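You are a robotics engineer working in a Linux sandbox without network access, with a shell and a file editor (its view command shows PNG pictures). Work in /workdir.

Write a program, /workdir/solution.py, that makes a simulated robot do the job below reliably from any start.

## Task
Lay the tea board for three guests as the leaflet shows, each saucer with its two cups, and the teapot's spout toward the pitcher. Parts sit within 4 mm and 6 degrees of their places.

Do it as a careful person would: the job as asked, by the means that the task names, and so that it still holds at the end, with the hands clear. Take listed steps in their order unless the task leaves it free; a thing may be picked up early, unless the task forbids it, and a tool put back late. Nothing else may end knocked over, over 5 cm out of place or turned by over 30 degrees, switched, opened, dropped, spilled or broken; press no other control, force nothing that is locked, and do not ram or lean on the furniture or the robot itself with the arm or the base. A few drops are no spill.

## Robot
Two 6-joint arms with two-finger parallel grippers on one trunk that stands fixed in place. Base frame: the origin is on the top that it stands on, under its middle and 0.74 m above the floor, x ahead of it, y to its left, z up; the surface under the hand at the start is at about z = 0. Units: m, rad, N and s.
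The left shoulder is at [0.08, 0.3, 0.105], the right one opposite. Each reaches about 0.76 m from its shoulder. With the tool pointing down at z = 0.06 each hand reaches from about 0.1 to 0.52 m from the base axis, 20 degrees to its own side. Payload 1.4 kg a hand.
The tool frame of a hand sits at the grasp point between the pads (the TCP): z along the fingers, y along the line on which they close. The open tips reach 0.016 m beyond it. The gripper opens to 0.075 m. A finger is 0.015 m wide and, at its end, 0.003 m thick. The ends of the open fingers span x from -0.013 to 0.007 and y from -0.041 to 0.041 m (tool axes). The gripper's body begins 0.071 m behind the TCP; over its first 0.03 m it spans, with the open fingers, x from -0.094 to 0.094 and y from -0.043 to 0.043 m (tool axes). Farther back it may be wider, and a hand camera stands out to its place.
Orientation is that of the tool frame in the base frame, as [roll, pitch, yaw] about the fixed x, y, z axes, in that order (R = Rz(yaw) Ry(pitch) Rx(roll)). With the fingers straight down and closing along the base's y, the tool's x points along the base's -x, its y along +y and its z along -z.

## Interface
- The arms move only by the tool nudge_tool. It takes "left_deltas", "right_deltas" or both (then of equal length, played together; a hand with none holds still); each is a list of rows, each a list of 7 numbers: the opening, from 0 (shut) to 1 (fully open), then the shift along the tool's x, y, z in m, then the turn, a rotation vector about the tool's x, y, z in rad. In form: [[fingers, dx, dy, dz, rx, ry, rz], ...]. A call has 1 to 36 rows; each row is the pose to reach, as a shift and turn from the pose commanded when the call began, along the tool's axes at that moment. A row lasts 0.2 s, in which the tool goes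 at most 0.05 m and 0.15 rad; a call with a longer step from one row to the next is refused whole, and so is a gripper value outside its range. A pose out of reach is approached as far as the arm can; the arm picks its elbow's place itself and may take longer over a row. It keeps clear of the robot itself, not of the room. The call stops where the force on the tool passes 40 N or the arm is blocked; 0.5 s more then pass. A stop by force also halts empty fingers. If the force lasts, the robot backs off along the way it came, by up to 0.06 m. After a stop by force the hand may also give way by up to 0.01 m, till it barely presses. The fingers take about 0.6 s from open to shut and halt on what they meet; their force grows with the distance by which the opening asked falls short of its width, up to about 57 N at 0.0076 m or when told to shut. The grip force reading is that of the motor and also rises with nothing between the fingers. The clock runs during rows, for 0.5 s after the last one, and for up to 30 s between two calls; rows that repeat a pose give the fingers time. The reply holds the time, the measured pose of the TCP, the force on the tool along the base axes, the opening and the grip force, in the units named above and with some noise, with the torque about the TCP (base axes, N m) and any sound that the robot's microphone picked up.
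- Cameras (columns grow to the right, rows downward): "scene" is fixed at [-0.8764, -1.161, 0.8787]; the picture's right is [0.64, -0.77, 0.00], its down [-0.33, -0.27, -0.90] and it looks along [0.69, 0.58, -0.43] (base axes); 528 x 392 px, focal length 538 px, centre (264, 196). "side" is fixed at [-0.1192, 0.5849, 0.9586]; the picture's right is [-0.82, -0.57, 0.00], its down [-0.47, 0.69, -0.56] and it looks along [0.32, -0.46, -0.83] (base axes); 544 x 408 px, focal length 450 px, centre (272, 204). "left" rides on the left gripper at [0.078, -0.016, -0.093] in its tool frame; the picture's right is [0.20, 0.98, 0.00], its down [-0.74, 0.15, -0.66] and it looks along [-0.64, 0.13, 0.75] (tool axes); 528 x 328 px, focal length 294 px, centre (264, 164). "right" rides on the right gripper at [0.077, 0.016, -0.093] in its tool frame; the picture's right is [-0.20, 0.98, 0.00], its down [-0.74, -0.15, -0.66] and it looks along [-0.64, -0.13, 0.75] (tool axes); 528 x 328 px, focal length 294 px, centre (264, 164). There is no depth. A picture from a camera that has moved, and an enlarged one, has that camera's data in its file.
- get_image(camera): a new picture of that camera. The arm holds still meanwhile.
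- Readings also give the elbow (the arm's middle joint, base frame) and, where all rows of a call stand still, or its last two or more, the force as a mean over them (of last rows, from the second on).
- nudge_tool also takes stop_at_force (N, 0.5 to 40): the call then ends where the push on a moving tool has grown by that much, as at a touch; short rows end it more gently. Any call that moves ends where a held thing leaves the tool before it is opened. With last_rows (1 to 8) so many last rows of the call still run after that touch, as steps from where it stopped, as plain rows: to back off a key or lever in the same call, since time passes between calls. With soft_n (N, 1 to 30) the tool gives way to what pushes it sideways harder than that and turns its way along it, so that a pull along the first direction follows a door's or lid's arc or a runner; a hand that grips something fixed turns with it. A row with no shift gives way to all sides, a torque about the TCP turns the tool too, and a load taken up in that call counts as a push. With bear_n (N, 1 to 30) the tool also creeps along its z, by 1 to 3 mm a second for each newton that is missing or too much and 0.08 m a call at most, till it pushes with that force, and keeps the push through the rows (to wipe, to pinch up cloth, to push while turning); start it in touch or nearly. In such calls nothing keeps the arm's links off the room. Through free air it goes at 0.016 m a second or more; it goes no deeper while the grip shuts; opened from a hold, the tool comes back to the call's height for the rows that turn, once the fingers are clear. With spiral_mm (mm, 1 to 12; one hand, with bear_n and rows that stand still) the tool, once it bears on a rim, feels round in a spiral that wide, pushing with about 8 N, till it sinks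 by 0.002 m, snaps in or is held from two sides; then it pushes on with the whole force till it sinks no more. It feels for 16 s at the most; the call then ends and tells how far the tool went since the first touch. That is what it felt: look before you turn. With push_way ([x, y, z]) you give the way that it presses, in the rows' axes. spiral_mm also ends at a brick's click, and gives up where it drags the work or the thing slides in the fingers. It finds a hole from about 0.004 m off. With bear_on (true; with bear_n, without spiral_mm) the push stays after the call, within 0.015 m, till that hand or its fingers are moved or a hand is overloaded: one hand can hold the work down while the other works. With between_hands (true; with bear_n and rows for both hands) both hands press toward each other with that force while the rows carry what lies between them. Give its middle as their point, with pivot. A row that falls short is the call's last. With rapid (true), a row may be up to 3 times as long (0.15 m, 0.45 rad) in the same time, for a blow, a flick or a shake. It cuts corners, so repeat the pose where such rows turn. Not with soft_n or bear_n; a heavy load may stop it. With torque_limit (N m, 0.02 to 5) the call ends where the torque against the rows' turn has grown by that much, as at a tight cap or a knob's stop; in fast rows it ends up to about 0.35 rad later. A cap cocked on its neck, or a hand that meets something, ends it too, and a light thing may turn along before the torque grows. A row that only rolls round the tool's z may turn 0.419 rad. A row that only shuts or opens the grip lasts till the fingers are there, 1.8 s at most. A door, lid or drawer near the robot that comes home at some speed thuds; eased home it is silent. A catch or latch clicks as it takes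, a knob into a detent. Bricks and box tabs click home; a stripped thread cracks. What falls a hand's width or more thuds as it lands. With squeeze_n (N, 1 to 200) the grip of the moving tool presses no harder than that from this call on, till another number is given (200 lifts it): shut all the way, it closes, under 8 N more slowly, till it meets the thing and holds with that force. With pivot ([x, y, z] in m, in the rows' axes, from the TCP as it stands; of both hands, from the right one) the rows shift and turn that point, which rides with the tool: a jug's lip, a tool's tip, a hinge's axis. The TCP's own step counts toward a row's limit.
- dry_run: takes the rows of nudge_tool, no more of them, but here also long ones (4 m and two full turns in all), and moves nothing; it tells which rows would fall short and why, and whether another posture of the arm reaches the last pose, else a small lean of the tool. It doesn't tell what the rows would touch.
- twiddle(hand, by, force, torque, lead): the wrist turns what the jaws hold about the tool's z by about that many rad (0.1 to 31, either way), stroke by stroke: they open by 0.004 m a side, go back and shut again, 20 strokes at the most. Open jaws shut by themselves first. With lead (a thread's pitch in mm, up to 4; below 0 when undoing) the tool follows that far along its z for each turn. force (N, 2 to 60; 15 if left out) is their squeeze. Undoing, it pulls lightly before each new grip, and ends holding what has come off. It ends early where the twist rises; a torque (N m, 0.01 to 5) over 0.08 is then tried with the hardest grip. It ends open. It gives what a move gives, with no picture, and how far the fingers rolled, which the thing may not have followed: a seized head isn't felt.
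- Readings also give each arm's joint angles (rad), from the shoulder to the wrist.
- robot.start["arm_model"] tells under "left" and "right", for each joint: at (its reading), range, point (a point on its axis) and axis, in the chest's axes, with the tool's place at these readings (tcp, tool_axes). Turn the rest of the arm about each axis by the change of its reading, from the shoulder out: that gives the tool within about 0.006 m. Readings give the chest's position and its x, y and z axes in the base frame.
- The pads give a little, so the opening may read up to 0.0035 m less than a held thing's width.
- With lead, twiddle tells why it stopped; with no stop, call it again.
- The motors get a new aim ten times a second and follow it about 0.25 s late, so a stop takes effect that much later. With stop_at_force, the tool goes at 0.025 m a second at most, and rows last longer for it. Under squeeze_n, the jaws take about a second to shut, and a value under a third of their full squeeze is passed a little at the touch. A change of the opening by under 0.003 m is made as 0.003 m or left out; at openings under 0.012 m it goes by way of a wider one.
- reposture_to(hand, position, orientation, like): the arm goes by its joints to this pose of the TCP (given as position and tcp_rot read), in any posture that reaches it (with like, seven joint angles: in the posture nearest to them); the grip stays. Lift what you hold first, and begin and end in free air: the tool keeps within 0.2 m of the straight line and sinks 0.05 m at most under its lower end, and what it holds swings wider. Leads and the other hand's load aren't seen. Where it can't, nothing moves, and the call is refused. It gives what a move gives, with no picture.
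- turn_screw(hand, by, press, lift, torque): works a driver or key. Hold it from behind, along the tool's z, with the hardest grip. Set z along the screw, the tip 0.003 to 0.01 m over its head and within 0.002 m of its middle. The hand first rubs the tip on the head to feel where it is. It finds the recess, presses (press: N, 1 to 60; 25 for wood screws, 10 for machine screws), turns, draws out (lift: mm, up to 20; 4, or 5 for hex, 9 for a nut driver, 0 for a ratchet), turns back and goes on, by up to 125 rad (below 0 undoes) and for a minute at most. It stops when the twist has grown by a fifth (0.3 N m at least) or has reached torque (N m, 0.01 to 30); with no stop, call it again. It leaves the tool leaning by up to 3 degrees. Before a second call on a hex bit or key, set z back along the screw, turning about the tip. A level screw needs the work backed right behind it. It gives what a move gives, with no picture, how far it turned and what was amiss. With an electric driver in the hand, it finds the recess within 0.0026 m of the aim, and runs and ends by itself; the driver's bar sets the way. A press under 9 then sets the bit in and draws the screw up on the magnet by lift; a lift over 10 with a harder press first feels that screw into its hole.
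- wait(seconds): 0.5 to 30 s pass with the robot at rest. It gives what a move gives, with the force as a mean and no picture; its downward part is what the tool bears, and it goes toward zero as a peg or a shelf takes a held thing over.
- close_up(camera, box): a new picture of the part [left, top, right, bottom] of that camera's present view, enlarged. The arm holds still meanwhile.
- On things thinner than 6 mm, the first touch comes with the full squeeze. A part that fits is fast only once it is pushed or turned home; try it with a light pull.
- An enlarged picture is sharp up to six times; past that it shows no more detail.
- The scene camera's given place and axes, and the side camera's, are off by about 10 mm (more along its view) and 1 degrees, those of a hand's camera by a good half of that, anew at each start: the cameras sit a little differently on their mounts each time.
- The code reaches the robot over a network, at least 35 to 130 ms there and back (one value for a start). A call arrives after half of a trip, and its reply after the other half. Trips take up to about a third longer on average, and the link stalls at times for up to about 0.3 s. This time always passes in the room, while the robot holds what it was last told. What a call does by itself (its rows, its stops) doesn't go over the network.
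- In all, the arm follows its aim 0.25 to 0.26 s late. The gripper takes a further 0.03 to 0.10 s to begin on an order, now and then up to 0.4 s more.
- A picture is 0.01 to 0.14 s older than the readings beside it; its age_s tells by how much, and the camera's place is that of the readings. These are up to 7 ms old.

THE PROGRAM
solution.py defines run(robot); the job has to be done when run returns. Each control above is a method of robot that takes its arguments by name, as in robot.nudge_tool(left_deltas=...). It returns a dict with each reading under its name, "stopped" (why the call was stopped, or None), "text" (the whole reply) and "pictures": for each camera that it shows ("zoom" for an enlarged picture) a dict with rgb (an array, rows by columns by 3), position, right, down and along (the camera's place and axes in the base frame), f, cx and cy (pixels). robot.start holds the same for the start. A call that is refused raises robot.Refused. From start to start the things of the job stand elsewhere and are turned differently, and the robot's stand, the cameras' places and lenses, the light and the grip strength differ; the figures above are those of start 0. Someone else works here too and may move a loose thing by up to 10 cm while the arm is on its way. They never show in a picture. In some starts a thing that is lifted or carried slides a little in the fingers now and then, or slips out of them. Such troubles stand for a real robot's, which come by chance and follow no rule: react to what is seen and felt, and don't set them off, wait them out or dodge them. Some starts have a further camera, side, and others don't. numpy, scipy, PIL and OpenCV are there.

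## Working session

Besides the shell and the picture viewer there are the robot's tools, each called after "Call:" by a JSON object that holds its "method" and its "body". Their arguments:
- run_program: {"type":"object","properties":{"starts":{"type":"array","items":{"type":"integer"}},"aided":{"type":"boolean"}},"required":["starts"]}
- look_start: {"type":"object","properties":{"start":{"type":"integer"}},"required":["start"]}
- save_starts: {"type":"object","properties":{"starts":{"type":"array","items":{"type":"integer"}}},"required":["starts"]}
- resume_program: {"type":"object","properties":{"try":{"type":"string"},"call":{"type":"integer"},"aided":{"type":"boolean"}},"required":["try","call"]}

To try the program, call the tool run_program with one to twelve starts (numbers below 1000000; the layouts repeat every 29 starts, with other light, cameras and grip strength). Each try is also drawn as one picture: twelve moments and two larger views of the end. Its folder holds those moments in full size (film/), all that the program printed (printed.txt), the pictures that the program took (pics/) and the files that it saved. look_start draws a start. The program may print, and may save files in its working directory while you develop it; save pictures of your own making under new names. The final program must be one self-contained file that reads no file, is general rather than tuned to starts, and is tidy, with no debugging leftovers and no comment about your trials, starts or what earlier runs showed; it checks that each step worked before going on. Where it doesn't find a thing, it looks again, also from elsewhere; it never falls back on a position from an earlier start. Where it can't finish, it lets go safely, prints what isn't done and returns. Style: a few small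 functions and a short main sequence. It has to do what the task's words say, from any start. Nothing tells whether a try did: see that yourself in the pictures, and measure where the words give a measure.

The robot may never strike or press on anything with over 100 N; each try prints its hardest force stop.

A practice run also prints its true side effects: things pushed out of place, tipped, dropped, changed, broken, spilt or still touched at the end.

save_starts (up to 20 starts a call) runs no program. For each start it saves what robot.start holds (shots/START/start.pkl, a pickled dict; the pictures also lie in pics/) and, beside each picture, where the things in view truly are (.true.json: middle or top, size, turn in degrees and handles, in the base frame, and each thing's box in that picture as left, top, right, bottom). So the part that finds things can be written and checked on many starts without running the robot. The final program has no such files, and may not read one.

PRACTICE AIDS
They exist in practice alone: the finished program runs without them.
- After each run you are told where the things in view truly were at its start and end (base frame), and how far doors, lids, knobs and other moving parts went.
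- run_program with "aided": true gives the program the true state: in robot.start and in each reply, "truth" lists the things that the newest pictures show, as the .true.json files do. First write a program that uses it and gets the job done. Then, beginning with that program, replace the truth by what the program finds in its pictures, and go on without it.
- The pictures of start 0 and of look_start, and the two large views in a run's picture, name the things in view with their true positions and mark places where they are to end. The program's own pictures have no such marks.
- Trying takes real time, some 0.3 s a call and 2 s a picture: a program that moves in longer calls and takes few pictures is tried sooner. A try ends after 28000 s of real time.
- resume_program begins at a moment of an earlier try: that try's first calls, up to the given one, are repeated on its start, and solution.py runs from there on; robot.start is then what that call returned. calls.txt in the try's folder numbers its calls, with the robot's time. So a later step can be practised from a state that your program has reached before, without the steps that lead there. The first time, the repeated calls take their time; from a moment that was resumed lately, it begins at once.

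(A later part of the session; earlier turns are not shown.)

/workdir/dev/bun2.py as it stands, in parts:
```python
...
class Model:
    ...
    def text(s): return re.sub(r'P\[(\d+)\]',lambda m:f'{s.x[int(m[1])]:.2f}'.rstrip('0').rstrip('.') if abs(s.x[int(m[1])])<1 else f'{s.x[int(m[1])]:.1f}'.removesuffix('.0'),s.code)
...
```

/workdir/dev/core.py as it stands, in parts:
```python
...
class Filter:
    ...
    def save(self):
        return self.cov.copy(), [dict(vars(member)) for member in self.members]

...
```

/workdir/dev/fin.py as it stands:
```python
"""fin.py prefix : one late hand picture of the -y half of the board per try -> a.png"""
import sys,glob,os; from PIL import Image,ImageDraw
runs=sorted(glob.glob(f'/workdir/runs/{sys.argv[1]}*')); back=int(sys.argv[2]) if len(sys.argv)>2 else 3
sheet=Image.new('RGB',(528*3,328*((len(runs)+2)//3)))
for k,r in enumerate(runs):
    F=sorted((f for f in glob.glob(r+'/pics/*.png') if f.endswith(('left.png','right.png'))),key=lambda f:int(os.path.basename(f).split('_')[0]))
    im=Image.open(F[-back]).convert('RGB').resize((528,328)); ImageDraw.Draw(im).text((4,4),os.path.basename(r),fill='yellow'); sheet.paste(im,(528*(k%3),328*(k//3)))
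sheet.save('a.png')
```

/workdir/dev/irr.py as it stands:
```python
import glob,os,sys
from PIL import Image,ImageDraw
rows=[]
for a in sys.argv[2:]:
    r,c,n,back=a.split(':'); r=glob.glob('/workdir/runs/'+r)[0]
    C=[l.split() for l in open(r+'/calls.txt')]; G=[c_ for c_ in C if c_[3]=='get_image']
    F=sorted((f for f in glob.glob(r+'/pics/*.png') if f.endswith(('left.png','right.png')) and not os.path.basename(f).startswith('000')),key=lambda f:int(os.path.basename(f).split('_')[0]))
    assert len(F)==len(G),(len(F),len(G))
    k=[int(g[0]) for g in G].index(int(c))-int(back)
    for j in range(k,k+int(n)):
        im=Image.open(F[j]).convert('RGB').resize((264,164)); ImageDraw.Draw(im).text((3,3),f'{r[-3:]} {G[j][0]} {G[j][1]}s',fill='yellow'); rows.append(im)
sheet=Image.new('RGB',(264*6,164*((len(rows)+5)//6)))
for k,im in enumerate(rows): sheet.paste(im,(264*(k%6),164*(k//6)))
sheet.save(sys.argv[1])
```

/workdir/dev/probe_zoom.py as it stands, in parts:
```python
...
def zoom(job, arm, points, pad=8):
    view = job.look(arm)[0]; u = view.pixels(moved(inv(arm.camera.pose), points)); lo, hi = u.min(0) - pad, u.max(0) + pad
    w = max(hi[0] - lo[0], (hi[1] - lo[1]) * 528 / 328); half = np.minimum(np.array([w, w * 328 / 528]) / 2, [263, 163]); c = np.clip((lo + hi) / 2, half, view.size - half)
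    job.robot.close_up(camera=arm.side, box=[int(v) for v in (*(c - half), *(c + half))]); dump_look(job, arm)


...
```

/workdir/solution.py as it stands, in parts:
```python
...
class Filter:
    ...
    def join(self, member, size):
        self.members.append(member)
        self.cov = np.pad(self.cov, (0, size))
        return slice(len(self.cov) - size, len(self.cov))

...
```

Call:
{"method": "run_program", "body": {"starts": [140,141,142,143,144,145,146,147,148,149]}}

```text
start 140: the program ran to its end; ended at 908 s after 665 calls; force stops 0; side effects: none; picture: runs/044_start140/film.png
truly, at the start (base frame, m): drip pan middle [0.271, -0.249, 0.015], turned 83.0 degrees; bamboo grate middle [0.27, -0.087, 0.009], turned -90.0 degrees; clay teapot middle [0.414, -0.307, 0.031], turned 165.0 degrees; teapot infuser middle [0.442, -0.1, 0.024], turned -5.0 degrees; clay lid middle [0.359, -0.085, 0.016], turned -37.0 degrees; sharing pitcher middle [0.524, -0.012, 0.033], turned -92.0 degrees; copper strainer middle [0.61, -0.268, 0.01], turned 112.0 degrees; tool block middle [0.155, -0.021, 0.025], turned -73.0 degrees; bamboo scoop middle [0.562, 0.281, 0.006], turned 0.0 degrees; pot brush middle [0.534, 0.12, 0.006], turned -167.0 degrees; green oblong saucer middle [0.407, 0.471, 0.008], turned -160.0 degrees; green tasting cup middle [0.509, 0.479, 0.015], turned -86.0 degrees; green aroma cup middle [0.457, 0.555, 0.025], turned 109.0 degrees; white oblong saucer middle [0.115, 0.586, 0.008], turned 84.0 degrees; white tasting cup middle [0.132, 0.415, 0.015], turned 79.0 degrees; white aroma cup middle [0.447, 0.647, 0.025], turned 170.0 degrees
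truly, at the end (base frame, m): drip pan middle [0.417, 0.224, 0.023], turned 89.0 degrees; bamboo grate middle [0.417, 0.225, 0.041], turned -91.0 degrees; clay teapot middle [0.419, 0.223, 0.076], turned -90.0 degrees; teapot infuser middle [0.418, 0.225, 0.092], turned 54.0 degrees; clay lid middle [0.417, 0.225, 0.125], turned 53.0 degrees; sharing pitcher middle [0.417, 0.082, 0.053], turned -89.0 degrees; copper strainer middle [0.418, 0.082, 0.089], turned 141.0 degrees; tool block middle [0.417, 0.34, 0.039], turned -90.0 degrees; bamboo scoop middle [0.435, 0.34, 0.093], turned -90.0 degrees; pot brush middle [0.399, 0.34, 0.089], turned -90.0 degrees; green oblong saucer middle [0.316, 0.313, 0.029], turned -90.0 degrees; green tasting cup middle [0.315, 0.29, 0.046], turned 124.0 degrees; green aroma cup middle [0.316, 0.339, 0.056], turned 108.0 degrees; white oblong saucer middle [0.316, 0.2, 0.029], turned -90.0 degrees; white tasting cup middle [0.316, 0.178, 0.046], turned 79.0 degrees; white aroma cup middle [0.316, 0.227, 0.056], turned 111.0 degrees
The tea board is laid.

start 141: the program ran to its end; ended at 1113 s after 755 calls; force stops 0; side effects: none; picture: runs/044_start141/film.png
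truly, at the start (base frame, m): drip pan middle [0.229, -0.46, 0.015], turned -57.0 degrees; bamboo grate middle [0.336, -0.414, 0.009], turned -86.0 degrees; clay teapot middle [0.465, -0.417, 0.031], turned -80.0 degrees; teapot infuser middle [0.476, -0.538, 0.024], turned -171.0 degrees; clay lid middle [0.157, -0.583, 0.016], turned 89.0 degrees; sharing pitcher middle [0.585, -0.352, 0.033], turned 148.0 degrees; copper strainer middle [0.685, -0.417, 0.01], turned -65.0 degrees; tool block middle [0.14, -0.145, 0.025], turned 136.0 degrees; bamboo scoop middle [0.534, 0.005, 0.006], turned 17.0 degrees; pot brush middle [0.547, -0.213, 0.006], turned 165.0 degrees; green oblong saucer middle [0.084, 0.144, 0.008], turned 17.0 degrees; green tasting cup middle [0.603, 0.304, 0.015], turned 138.0 degrees; green aroma cup middle [0.428, 0.167, 0.025], turned -44.0 degrees; white oblong saucer middle [0.356, 0.238, 0.008], turned 172.0 degrees; white tasting cup middle [0.199, 0.052, 0.015], turned 127.0 degrees; white aroma cup middle [0.52, 0.112, 0.025], turned 132.0 degrees
truly, at the end (base frame, m): drip pan middle [0.417, -0.074, 0.023], turned 90.0 degrees; bamboo grate middle [0.418, -0.074, 0.041], turned 89.0 degrees; clay teapot middle [0.418, -0.076, 0.076], turned -90.0 degrees; teapot infuser middle [0.418, -0.075, 0.092], turned -116.0 degrees; clay lid middle [0.418, -0.076, 0.125], turned -152.0 degrees; sharing pitcher middle [0.417, -0.217, 0.053], turned -87.0 degrees; copper strainer middle [0.417, -0.216, 0.089], turned -28.0 degrees; tool block middle [0.417, 0.04, 0.039], turned -89.0 degrees; bamboo scoop middle [0.435, 0.041, 0.093], turned -89.0 degrees; pot brush middle [0.4, 0.04, 0.089], turned -89.0 degrees; green oblong saucer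 middle [0.316, 0.013, 0.029], turned -90.0 degrees; green tasting cup middle [0.316, -0.01, 0.046], turned 52.0 degrees; green aroma cup middle [0.315, 0.039, 0.056], turned -103.0 degrees; white oblong saucer middle [0.316, -0.1, 0.029], turned -90.0 degrees; white tasting cup middle [0.317, -0.122, 0.046], turned -114.0 degrees; white aroma cup middle [0.317, -0.073, 0.056], turned 104.0 degrees
The tea board is laid.

start 142: the program ran to its end; ended at 1567 s after 958 calls; force stops 0; side effects: none; picture: runs/044_start142/film.png
truly, at the start (base frame, m): drip pan middle [0.277, -0.184, 0.015], turned -92.0 degrees; bamboo grate middle [0.382, -0.17, 0.009], turned -100.0 degrees; clay teapot middle [0.482, -0.219, 0.031], turned -94.0 degrees; teapot infuser middle [0.217, -0.31, 0.024], turned -69.0 degrees; clay lid middle [0.337, -0.304, 0.016], turned -20.0 degrees; sharing pitcher middle [0.6, -0.187, 0.033], turned -138.0 degrees; copper strainer middle [0.506, -0.389, 0.01], turned 39.0 degrees; tool block middle [0.344, -0.446, 0.025], turned -45.0 degrees; bamboo scoop middle [0.529, 0.188, 0.006], turned 8.0 degrees; pot brush middle [0.547, 0.028, 0.006], turned -162.0 degrees; green oblong saucer middle [0.358, 0.523, 0.008], turned -37.0 degrees; green tasting cup middle [0.518, 0.405, 0.015], turned 74.0 degrees; green aroma cup middle [0.633, 0.358, 0.025], turned 37.0 degrees; white oblong saucer middle [0.233, 0.401, 0.008], turned 113.0 degrees; white tasting cup middle [0.472, 0.511, 0.015], turned 77.0 degrees; white aroma cup middle [0.52, 0.307, 0.025], turned 49.0 degrees
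truly, at the end (base frame, m): drip pan middle [0.417, 0.125, 0.023], turned -91.0 degrees; bamboo grate middle [0.416, 0.125, 0.041], turned -91.0 degrees; clay teapot middle [0.416, 0.122, 0.076], turned -91.0 degrees; teapot infuser middle [0.416, 0.125, 0.092], turned -16.0 degrees; clay lid middle [0.416, 0.125, 0.125], turned 99.0 degrees; sharing pitcher middle [0.416, -0.018, 0.053], turned -90.0 degrees; copper strainer middle [0.417, -0.019, 0.089], turned 68.0 degrees; tool block middle [0.417, 0.24, 0.039], turned 90.0 degrees; bamboo scoop middle [0.435, 0.241, 0.093], turned -90.0 degrees; pot brush middle [0.399, 0.241, 0.089], turned -90.0 degrees; green oblong saucer middle [0.315, 0.214, 0.029], turned -90.0 degrees; green tasting cup middle [0.315, 0.192, 0.046], turned -17.0 degrees; green aroma cup middle [0.317, 0.24, 0.056], turned 67.0 degrees; white oblong saucer middle [0.315, 0.099, 0.029], turned -90.0 degrees; white tasting cup middle [0.315, 0.078, 0.046], turned -17.0 degrees; white aroma cup middle [0.316, 0.126, 0.056], turned 16.0 degrees
The tea board is laid.

start 143: the program ran to its end; ended at 1077 s after 766 calls; force stops 0; side effects: none; picture: runs/044_start143/film.png
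truly, at the start (base frame, m): drip pan middle [0.127, -0.064, 0.015], turned 61.0 degrees; bamboo grate middle [0.324, -0.277, 0.009], turned -80.0 degrees; clay teapot middle [0.468, -0.291, 0.031], turned -83.0 degrees; teapot infuser middle [0.48, -0.471, 0.024], turned -16.0 degrees; clay lid middle [0.366, -0.458, 0.016], turned 141.0 degrees; sharing pitcher middle [0.608, -0.253, 0.033], turned -178.0 degrees; copper strainer middle [0.606, -0.352, 0.01], turned 0.0 degrees; tool block middle [0.236, -0.375, 0.025], turned 88.0 degrees; bamboo scoop middle [0.509, 0.129, 0.006], turned 4.0 degrees; pot brush middle [0.513, -0.117, 0.006], turned 179.0 degrees; green oblong saucer middle [0.436, 0.27, 0.008], turned 98.0 degrees; green tasting cup middle [0.528, 0.301, 0.015], turned 174.0 degrees; green aroma cup middle [0.421, 0.48, 0.025], turned -83.0 degrees; white oblong saucer middle [0.564, 0.426, 0.008], turned -85.0 degrees; white tasting cup middle [0.175, 0.162, 0.015], turned 39.0 degrees; white aroma cup middle [0.629, 0.304, 0.025], turned -58.0 degrees
truly, at the end (base frame, m): drip pan middle [0.418, 0.025, 0.023], turned 90.0 degrees; bamboo grate middle [0.419, 0.025, 0.041], turned -90.0 degrees; clay teapot middle [0.42, 0.023, 0.076], turned -91.0 degrees; teapot infuser middle [0.419, 0.025, 0.092], turned 40.0 degrees; clay lid middle [0.418, 0.025, 0.125], turned -160.0 degrees; sharing pitcher middle [0.418, -0.118, 0.053], turned -90.0 degrees; copper strainer middle [0.418, -0.117, 0.089], turned 30.0 degrees; tool block middle [0.417, 0.139, 0.039], turned 90.0 degrees; bamboo scoop middle [0.435, 0.139, 0.093], turned -90.0 degrees; pot brush middle [0.398, 0.139, 0.089], turned -91.0 degrees; green oblong saucer middle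 [0.315, 0.114, 0.029], turned -90.0 degrees; green tasting cup middle [0.315, 0.092, 0.046], turned 84.0 degrees; green aroma cup middle [0.316, 0.14, 0.056], turned -141.0 degrees; white oblong saucer middle [0.316, 0.0, 0.029], turned -90.0 degrees; white tasting cup middle [0.315, -0.023, 0.046], turned -76.0 degrees; white aroma cup middle [0.316, 0.026, 0.056], turned -117.0 degrees
The tea board is laid.

start 144: the program ran to its end; ended at 1003 s after 705 calls; force stops 0; side effects: none; picture: runs/044_start144/film.png
truly, at the start (base frame, m): drip pan middle [0.134, 0.019, 0.015], turned -173.0 degrees; bamboo grate middle [0.435, -0.403, 0.009], turned 71.0 degrees; clay teapot middle [0.229, -0.321, 0.031], turned -30.0 degrees; teapot infuser middle [0.19, -0.122, 0.024], turned -56.0 degrees; clay lid middle [0.579, -0.292, 0.016], turned -7.0 degrees; sharing pitcher middle [0.439, -0.195, 0.033], turned -117.0 degrees; copper strainer middle [0.612, -0.164, 0.01], turned 19.0 degrees; tool block middle [0.068, -0.09, 0.025], turned 113.0 degrees; bamboo scoop middle [0.514, 0.146, 0.006], turned -6.0 degrees; pot brush middle [0.513, -0.03, 0.006], turned 176.0 degrees; green oblong saucer middle [0.154, 0.416, 0.008], turned -98.0 degrees; green tasting cup middle [0.554, 0.345, 0.015], turned 78.0 degrees; green aroma cup middle [0.042, 0.462, 0.025], turned 99.0 degrees; white oblong saucer middle [0.447, 0.331, 0.008], turned -12.0 degrees; white tasting cup middle [0.313, 0.576, 0.015], turned 123.0 degrees; white aroma cup middle [0.348, 0.425, 0.025], turned 175.0 degrees
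truly, at the end (base frame, m): drip pan middle [0.416, 0.124, 0.023], turned -90.0 degrees; bamboo grate middle [0.416, 0.125, 0.041], turned 91.0 degrees; clay teapot middle [0.416, 0.124, 0.076], turned -89.0 degrees; teapot infuser middle [0.416, 0.125, 0.092], turned 34.0 degrees; clay lid middle [0.416, 0.125, 0.125], turned 54.0 degrees; sharing pitcher middle [0.418, -0.018, 0.053], turned -89.0 degrees; copper strainer middle [0.419, -0.018, 0.089], turned 19.0 degrees; tool block middle [0.416, 0.24, 0.039], turned -91.0 degrees; bamboo scoop middle [0.435, 0.239, 0.093], turned -91.0 degrees; pot brush middle [0.399, 0.24, 0.089], turned -91.0 degrees; green oblong saucer middle [0.315, 0.213, 0.029], turned -90.0 degrees; green tasting cup middle [0.315, 0.19, 0.046], turned -13.0 degrees; green aroma cup middle [0.315, 0.24, 0.056], turned -22.0 degrees; white oblong saucer middle [0.314, 0.1, 0.029], turned -90.0 degrees; white tasting cup middle [0.314, 0.079, 0.046], turned 3.0 degrees; white aroma cup middle [0.315, 0.127, 0.056], turned 115.0 degrees
The tea board is laid.

start 145: the program ran to its end; ended at 1065 s after 745 calls; force stops 0; side effects: none; picture: runs/044_start145/film.png
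truly, at the start (base frame, m): drip pan middle [0.109, -0.139, 0.015], turned -58.0 degrees; bamboo grate middle [0.347, -0.286, 0.009], turned -87.0 degrees; clay teapot middle [0.453, -0.303, 0.031], turned -87.0 degrees; teapot infuser middle [0.221, -0.316, 0.024], turned -46.0 degrees; clay lid middle [0.455, -0.476, 0.016], turned 39.0 degrees; sharing pitcher middle [0.631, -0.267, 0.033], turned 41.0 degrees; copper strainer middle [0.569, -0.358, 0.01], turned -78.0 degrees; tool block middle [0.226, -0.484, 0.025], turned -129.0 degrees; bamboo scoop middle [0.541, 0.027, 0.006], turned -14.0 degrees; pot brush middle [0.541, -0.134, 0.006], turned -160.0 degrees; green oblong saucer middle [0.193, 0.207, 0.008], turned -120.0 degrees; green tasting cup middle [0.611, 0.285, 0.015], turned 112.0 degrees; green aroma cup middle [0.387, 0.404, 0.025], turned -120.0 degrees; white oblong saucer middle [0.518, 0.293, 0.008], turned 106.0 degrees; white tasting cup middle [0.369, 0.326, 0.015], turned 76.0 degrees; white aroma cup middle [0.624, 0.404, 0.025], turned 13.0 degrees
truly, at the end (base frame, m): drip pan middle [0.417, 0.025, 0.023], turned -90.0 degrees; bamboo grate middle [0.418, 0.025, 0.041], turned 90.0 degrees; clay teapot middle [0.418, 0.023, 0.076], turned -91.0 degrees; teapot infuser middle [0.419, 0.025, 0.092], turned -48.0 degrees; clay lid middle [0.418, 0.025, 0.125], turned 98.0 degrees; sharing pitcher middle [0.417, -0.118, 0.053], turned -91.0 degrees; copper strainer middle [0.417, -0.119, 0.089], turned -48.0 degrees; tool block middle [0.416, 0.14, 0.039], turned -90.0 degrees; bamboo scoop middle [0.434, 0.139, 0.093], turned -90.0 degrees; pot brush middle [0.398, 0.14, 0.089], turned -89.0 degrees; green oblong saucer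 middle [0.315, 0.114, 0.029], turned -90.0 degrees; green tasting cup middle [0.316, 0.092, 0.046], turned 21.0 degrees; green aroma cup middle [0.315, 0.142, 0.056], turned -179.0 degrees; white oblong saucer middle [0.316, 0.001, 0.029], turned -90.0 degrees; white tasting cup middle [0.316, -0.021, 0.046], turned -14.0 degrees; white aroma cup middle [0.316, 0.027, 0.056], turned -49.0 degrees
The tea board is laid.

start 146: the program ran to its end; ended at 1009 s after 738 calls; force stops 0; side effects: none; picture: runs/044_start146/film.png
truly, at the start (base frame, m): drip pan middle [0.219, -0.392, 0.015], turned 138.0 degrees; bamboo grate middle [0.353, -0.359, 0.009], turned -86.0 degrees; clay teapot middle [0.458, -0.374, 0.031], turned -83.0 degrees; teapot infuser middle [0.333, -0.596, 0.024], turned -152.0 degrees; clay lid middle [0.518, -0.562, 0.016], turned -24.0 degrees; sharing pitcher middle [0.341, -0.498, 0.033], turned -101.0 degrees; copper strainer middle [0.598, -0.469, 0.01], turned -58.0 degrees; tool block middle [0.249, -0.499, 0.025], turned 107.0 degrees; bamboo scoop middle [0.521, -0.011, 0.006], turned 4.0 degrees; pot brush middle [0.517, -0.195, 0.006], turned -178.0 degrees; green oblong saucer middle [0.195, -0.047, 0.008], turned -10.0 degrees; green tasting cup middle [0.199, 0.12, 0.015], turned 102.0 degrees; green aroma cup middle [0.494, 0.291, 0.025], turned -70.0 degrees; white oblong saucer middle [0.105, 0.109, 0.008], turned 60.0 degrees; white tasting cup middle [0.377, 0.189, 0.015], turned 27.0 degrees; white aroma cup middle [0.674, 0.226, 0.025], turned -50.0 degrees
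truly, at the end (base frame, m): drip pan middle [0.417, -0.076, 0.023], turned -90.0 degrees; bamboo grate middle [0.418, -0.076, 0.041], turned 90.0 degrees; clay teapot middle [0.418, -0.078, 0.076], turned -90.0 degrees; teapot infuser middle [0.418, -0.076, 0.092], turned -34.0 degrees; clay lid middle [0.417, -0.075, 0.125], turned 37.0 degrees; sharing pitcher middle [0.417, -0.219, 0.053], turned -90.0 degrees; copper strainer middle [0.416, -0.219, 0.089], turned -28.0 degrees; tool block middle [0.416, 0.04, 0.039], turned 90.0 degrees; bamboo scoop middle [0.434, 0.04, 0.093], turned -90.0 degrees; pot brush middle [0.398, 0.04, 0.089], turned -90.0 degrees; green oblong saucer middle [0.316, 0.012, 0.029], turned -90.0 degrees; green tasting cup middle [0.316, -0.01, 0.046], turned 102.0 degrees; green aroma cup middle [0.315, 0.039, 0.056], turned -130.0 degrees; white oblong saucer middle [0.316, -0.101, 0.029], turned -90.0 degrees; white tasting cup middle [0.316, -0.123, 0.046], turned 27.0 degrees; white aroma cup middle [0.317, -0.073, 0.056], turned -138.0 degrees
The tea board is laid.

start 147: the program ran to its end; ended at 946 s after 694 calls; force stops 0; side effects: none; picture: runs/044_start147/film.png
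truly, at the start (base frame, m): drip pan middle [0.144, -0.135, 0.015], turned -8.0 degrees; bamboo grate middle [0.369, -0.164, 0.009], turned -94.0 degrees; clay teapot middle [0.463, -0.182, 0.031], turned -82.0 degrees; teapot infuser middle [0.669, -0.2, 0.024], turned -128.0 degrees; clay lid middle [0.23, -0.399, 0.016], turned -66.0 degrees; sharing pitcher middle [0.553, -0.124, 0.033], turned -79.0 degrees; copper strainer middle [0.411, -0.334, 0.01], turned -142.0 degrees; tool block middle [0.268, -0.226, 0.025], turned -41.0 degrees; bamboo scoop middle [0.542, 0.17, 0.006], turned -2.0 degrees; pot brush middle [0.542, 0.017, 0.006], turned 170.0 degrees; green oblong saucer middle [0.176, 0.178, 0.008], turned 112.0 degrees; green tasting cup middle [0.457, 0.386, 0.015], turned -27.0 degrees; green aroma cup middle [0.38, 0.399, 0.025], turned 38.0 degrees; white oblong saucer middle [0.117, 0.425, 0.008], turned 7.0 degrees; white tasting cup middle [0.322, 0.487, 0.015], turned 143.0 degrees; white aroma cup middle [0.279, 0.392, 0.025], turned -84.0 degrees
truly, at the end (base frame, m): drip pan middle [0.417, 0.124, 0.023], turned -90.0 degrees; bamboo grate middle [0.418, 0.124, 0.041], turned -90.0 degrees; clay teapot middle [0.418, 0.124, 0.076], turned -91.0 degrees; teapot infuser middle [0.417, 0.125, 0.092], turned -95.0 degrees; clay lid middle [0.418, 0.125, 0.125], turned 84.0 degrees; sharing pitcher middle [0.418, -0.018, 0.053], turned -92.0 degrees; copper strainer middle [0.419, -0.019, 0.089], turned -116.0 degrees; tool block middle [0.417, 0.24, 0.039], turned 90.0 degrees; bamboo scoop middle [0.435, 0.24, 0.093], turned -90.0 degrees; pot brush middle [0.399, 0.24, 0.089], turned -87.0 degrees; green oblong saucer middle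 [0.315, 0.212, 0.029], turned -89.0 degrees; green tasting cup middle [0.315, 0.189, 0.046], turned -115.0 degrees; green aroma cup middle [0.315, 0.239, 0.056], turned 37.0 degrees; white oblong saucer middle [0.315, 0.099, 0.029], turned -90.0 degrees; white tasting cup middle [0.315, 0.076, 0.046], turned -7.0 degrees; white aroma cup middle [0.316, 0.125, 0.056], turned -115.0 degrees
The tea board is laid.

start 148: the program ran to its end; ended at 1131 s after 734 calls; force stops 0; side effects: none; picture: runs/044_start148/film.png
truly, at the start (base frame, m): drip pan middle [0.108, 0.137, 0.015], turned -9.0 degrees; bamboo grate middle [0.531, -0.181, 0.009], turned 136.0 degrees; clay teapot middle [0.383, 0.012, 0.031], turned 5.0 degrees; teapot infuser middle [0.369, -0.2, 0.024], turned -72.0 degrees; clay lid middle [0.247, -0.064, 0.016], turned -76.0 degrees; sharing pitcher middle [0.54, 0.051, 0.033], turned 165.0 degrees; copper strainer middle [0.574, -0.06, 0.01], turned -67.0 degrees; tool block middle [0.164, 0.258, 0.025], turned 92.0 degrees; bamboo scoop middle [0.51, 0.421, 0.006], turned -5.0 degrees; pot brush middle [0.505, 0.223, 0.006], turned 180.0 degrees; green oblong saucer middle [0.341, 0.596, 0.008], turned 95.0 degrees; green tasting cup middle [0.472, 0.792, 0.015], turned -3.0 degrees; green aroma cup middle [0.201, 0.502, 0.025], turned -98.0 degrees; white oblong saucer middle [0.443, 0.546, 0.008], turned 77.0 degrees; white tasting cup middle [0.164, 0.405, 0.015], turned 90.0 degrees; white aroma cup middle [0.507, 0.635, 0.025], turned -106.0 degrees
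truly, at the end (base frame, m): drip pan middle [0.417, 0.326, 0.023], turned -90.0 degrees; bamboo grate middle [0.418, 0.326, 0.041], turned 90.0 degrees; clay teapot middle [0.418, 0.324, 0.076], turned -91.0 degrees; teapot infuser middle [0.418, 0.325, 0.092], turned 16.0 degrees; clay lid middle [0.417, 0.324, 0.125], turned 43.0 degrees; sharing pitcher middle [0.417, 0.183, 0.053], turned -89.0 degrees; copper strainer middle [0.417, 0.182, 0.089], turned -65.0 degrees; tool block middle [0.416, 0.44, 0.039], turned 89.0 degrees; bamboo scoop middle [0.434, 0.44, 0.093], turned -91.0 degrees; pot brush middle [0.398, 0.44, 0.089], turned -91.0 degrees; green oblong saucer middle [0.315, 0.413, 0.029], turned -91.0 degrees; green tasting cup middle [0.315, 0.392, 0.046], turned -18.0 degrees; green aroma cup middle [0.315, 0.439, 0.056], turned -128.0 degrees; white oblong saucer middle [0.315, 0.301, 0.029], turned -91.0 degrees; white tasting cup middle [0.315, 0.278, 0.046], turned 89.0 degrees; white aroma cup middle [0.316, 0.328, 0.056], turned -105.0 degrees
The tea board is laid.

start 149: the program ran to its end; ended at 983 s after 716 calls; force stops 0; side effects: none; picture: runs/044_start149/film.png
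truly, at the start (base frame, m): drip pan middle [0.175, -0.189, 0.015], turned -101.0 degrees; bamboo grate middle [0.343, -0.046, 0.009], turned 52.0 degrees; clay teapot middle [0.466, 0.0, 0.031], turned -86.0 degrees; teapot infuser middle [0.122, 0.039, 0.024], turned -11.0 degrees; clay lid middle [0.194, 0.211, 0.016], turned 142.0 degrees; sharing pitcher middle [0.608, 0.044, 0.033], turned 166.0 degrees; copper strainer middle [0.461, -0.178, 0.01], turned -13.0 degrees; tool block middle [0.326, -0.208, 0.025], turned -84.0 degrees; bamboo scoop middle [0.513, 0.41, 0.006], turned -4.0 degrees; pot brush middle [0.507, 0.197, 0.006], turned -175.0 degrees; green oblong saucer middle [0.329, 0.533, 0.008], turned -176.0 degrees; green tasting cup middle [0.441, 0.608, 0.015], turned -169.0 degrees; green aroma cup middle [0.549, 0.655, 0.025], turned -60.0 degrees; white oblong saucer middle [0.334, 0.715, 0.008], turned -165.0 degrees; white tasting cup middle [0.468, 0.54, 0.015], turned -95.0 degrees; white aroma cup middle [0.31, 0.799, 0.025], turned 44.0 degrees
truly, at the end (base frame, m): drip pan middle [0.417, 0.326, 0.023], turned 89.0 degrees; bamboo grate middle [0.417, 0.327, 0.041], turned -91.0 degrees; clay teapot middle [0.417, 0.325, 0.076], turned -92.0 degrees; teapot infuser middle [0.417, 0.327, 0.092], turned -161.0 degrees; clay lid middle [0.417, 0.327, 0.125], turned 141.0 degrees; sharing pitcher middle [0.417, 0.181, 0.053], turned -90.0 degrees; copper strainer middle [0.417, 0.18, 0.089], turned 48.0 degrees; tool block middle [0.417, 0.44, 0.039], turned -92.0 degrees; bamboo scoop middle [0.435, 0.44, 0.093], turned -92.0 degrees; pot brush middle [0.399, 0.441, 0.089], turned -92.0 degrees; green oblong saucer middle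 [0.316, 0.413, 0.029], turned -90.0 degrees; green tasting cup middle [0.316, 0.391, 0.046], turned -79.0 degrees; green aroma cup middle [0.317, 0.44, 0.056], turned -90.0 degrees; white oblong saucer middle [0.316, 0.3, 0.029], turned -90.0 degrees; white tasting cup middle [0.316, 0.279, 0.046], turned 175.0 degrees; white aroma cup middle [0.317, 0.327, 0.056], turned -45.0 degrees
The tea board is laid.
```

```bash
cd /workdir/dev; cmp ../solution.py final_v2.py && echo same; python fin.py 044_; cd /workdir/runs; python - <<'E'
import glob
for r in sorted(glob.glob('044_start1*')):
    C=[l.split() for l in open(r+'/calls.txt')]; runs=[]
    for k,c in enumerate(C):
        if c[3]=='get_image':
            ch='G' if k+1<len(C) and C[k+1][3]=='close_up' else 'g'
            if runs and runs[-1][1]==ch: runs[-1][2]+=1
            else: runs.append([int(c[0]),ch,1])
    print(r[4:],' '.join(f"{ch}{m}@{n}" for n,ch,m in runs[1:] if (ch=='g' and m not in(2,6)) or (ch=='G' and (m>7 or m<4 and n>60))))
E
```

```text
same
start140 
start141 g5@109 G2@126 g7@135 G9@152 g10@363
start142 g4@78 g9@295 G2@330 g7@342 G3@641 g3@662 G3@668 g5@684 G3@697 g44@712
start143 g7@79 g8@307 g7@460 g5@509 G2@527 g4@538
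start144 
start145 g7@213
start146 
start147 g7@78 g3@241
start148 g13@75 g7@458 g7@613
start149 
```

View /workdir/dev/a.png

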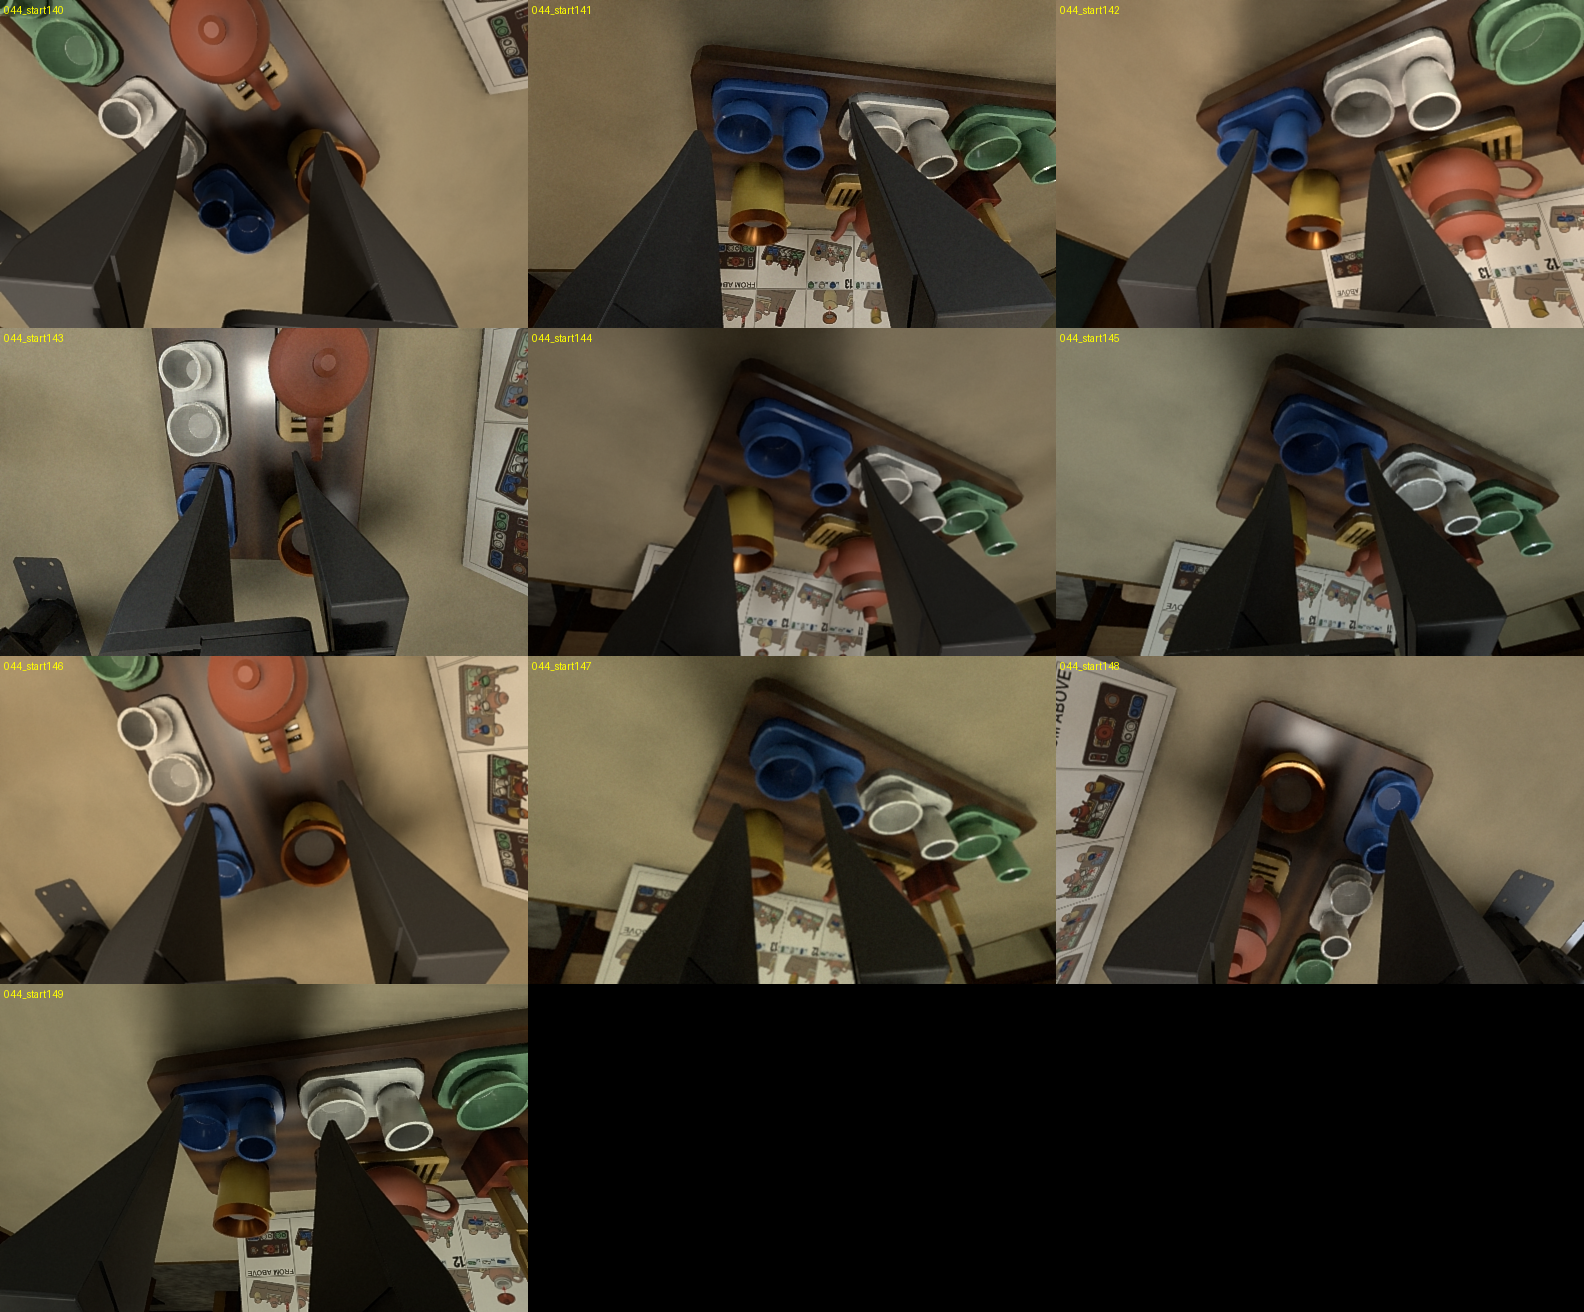

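```bash
cd /workdir/dev; python irr.py b.png 044_start141:109:12:0 044_start141:363:6:0 044_start142:295:12:0 044_start142:641:12:2 044_start142:712:12:0;  python irr.py c.png 044_start143:79:6:0 044_start143:307:6:0 044_start143:460:6:0 044_start143:509:6:0 044_start145:213:6:0 044_start147:78:6:0 044_start148:75:6:0 044_start148:458:6:0 044_start148:613:6:0; python - <<'E'
import glob,os
from PIL import Image,ImageDraw
S=Image.new('RGB',(400*4,280*3))
for k,n in enumerate((143,146,142)):
    r=f'/workdir/runs/044_start{n}'; key=lambda f:int(os.path.basename(f).split('_')[0])
    Z=sorted(glob.glob(r+'/pics/*zoom.png'),key=key); H=sorted(glob.glob(r+'/pics/*left.png')+glob.glob(r+'/pics/*right.png'),key=key)
    for j,f in enumerate((Z[-1],Z[-3],H[-1],H[-2])):
        im=Image.open(f).convert('RGB'); im.thumbnail((400,280)); ImageDraw.Draw(im).text((3,3),str(n),fill='yellow'); S.paste(im,(400*j,280*k))
S.save('a.png')
E
```

```text
(no output)
```

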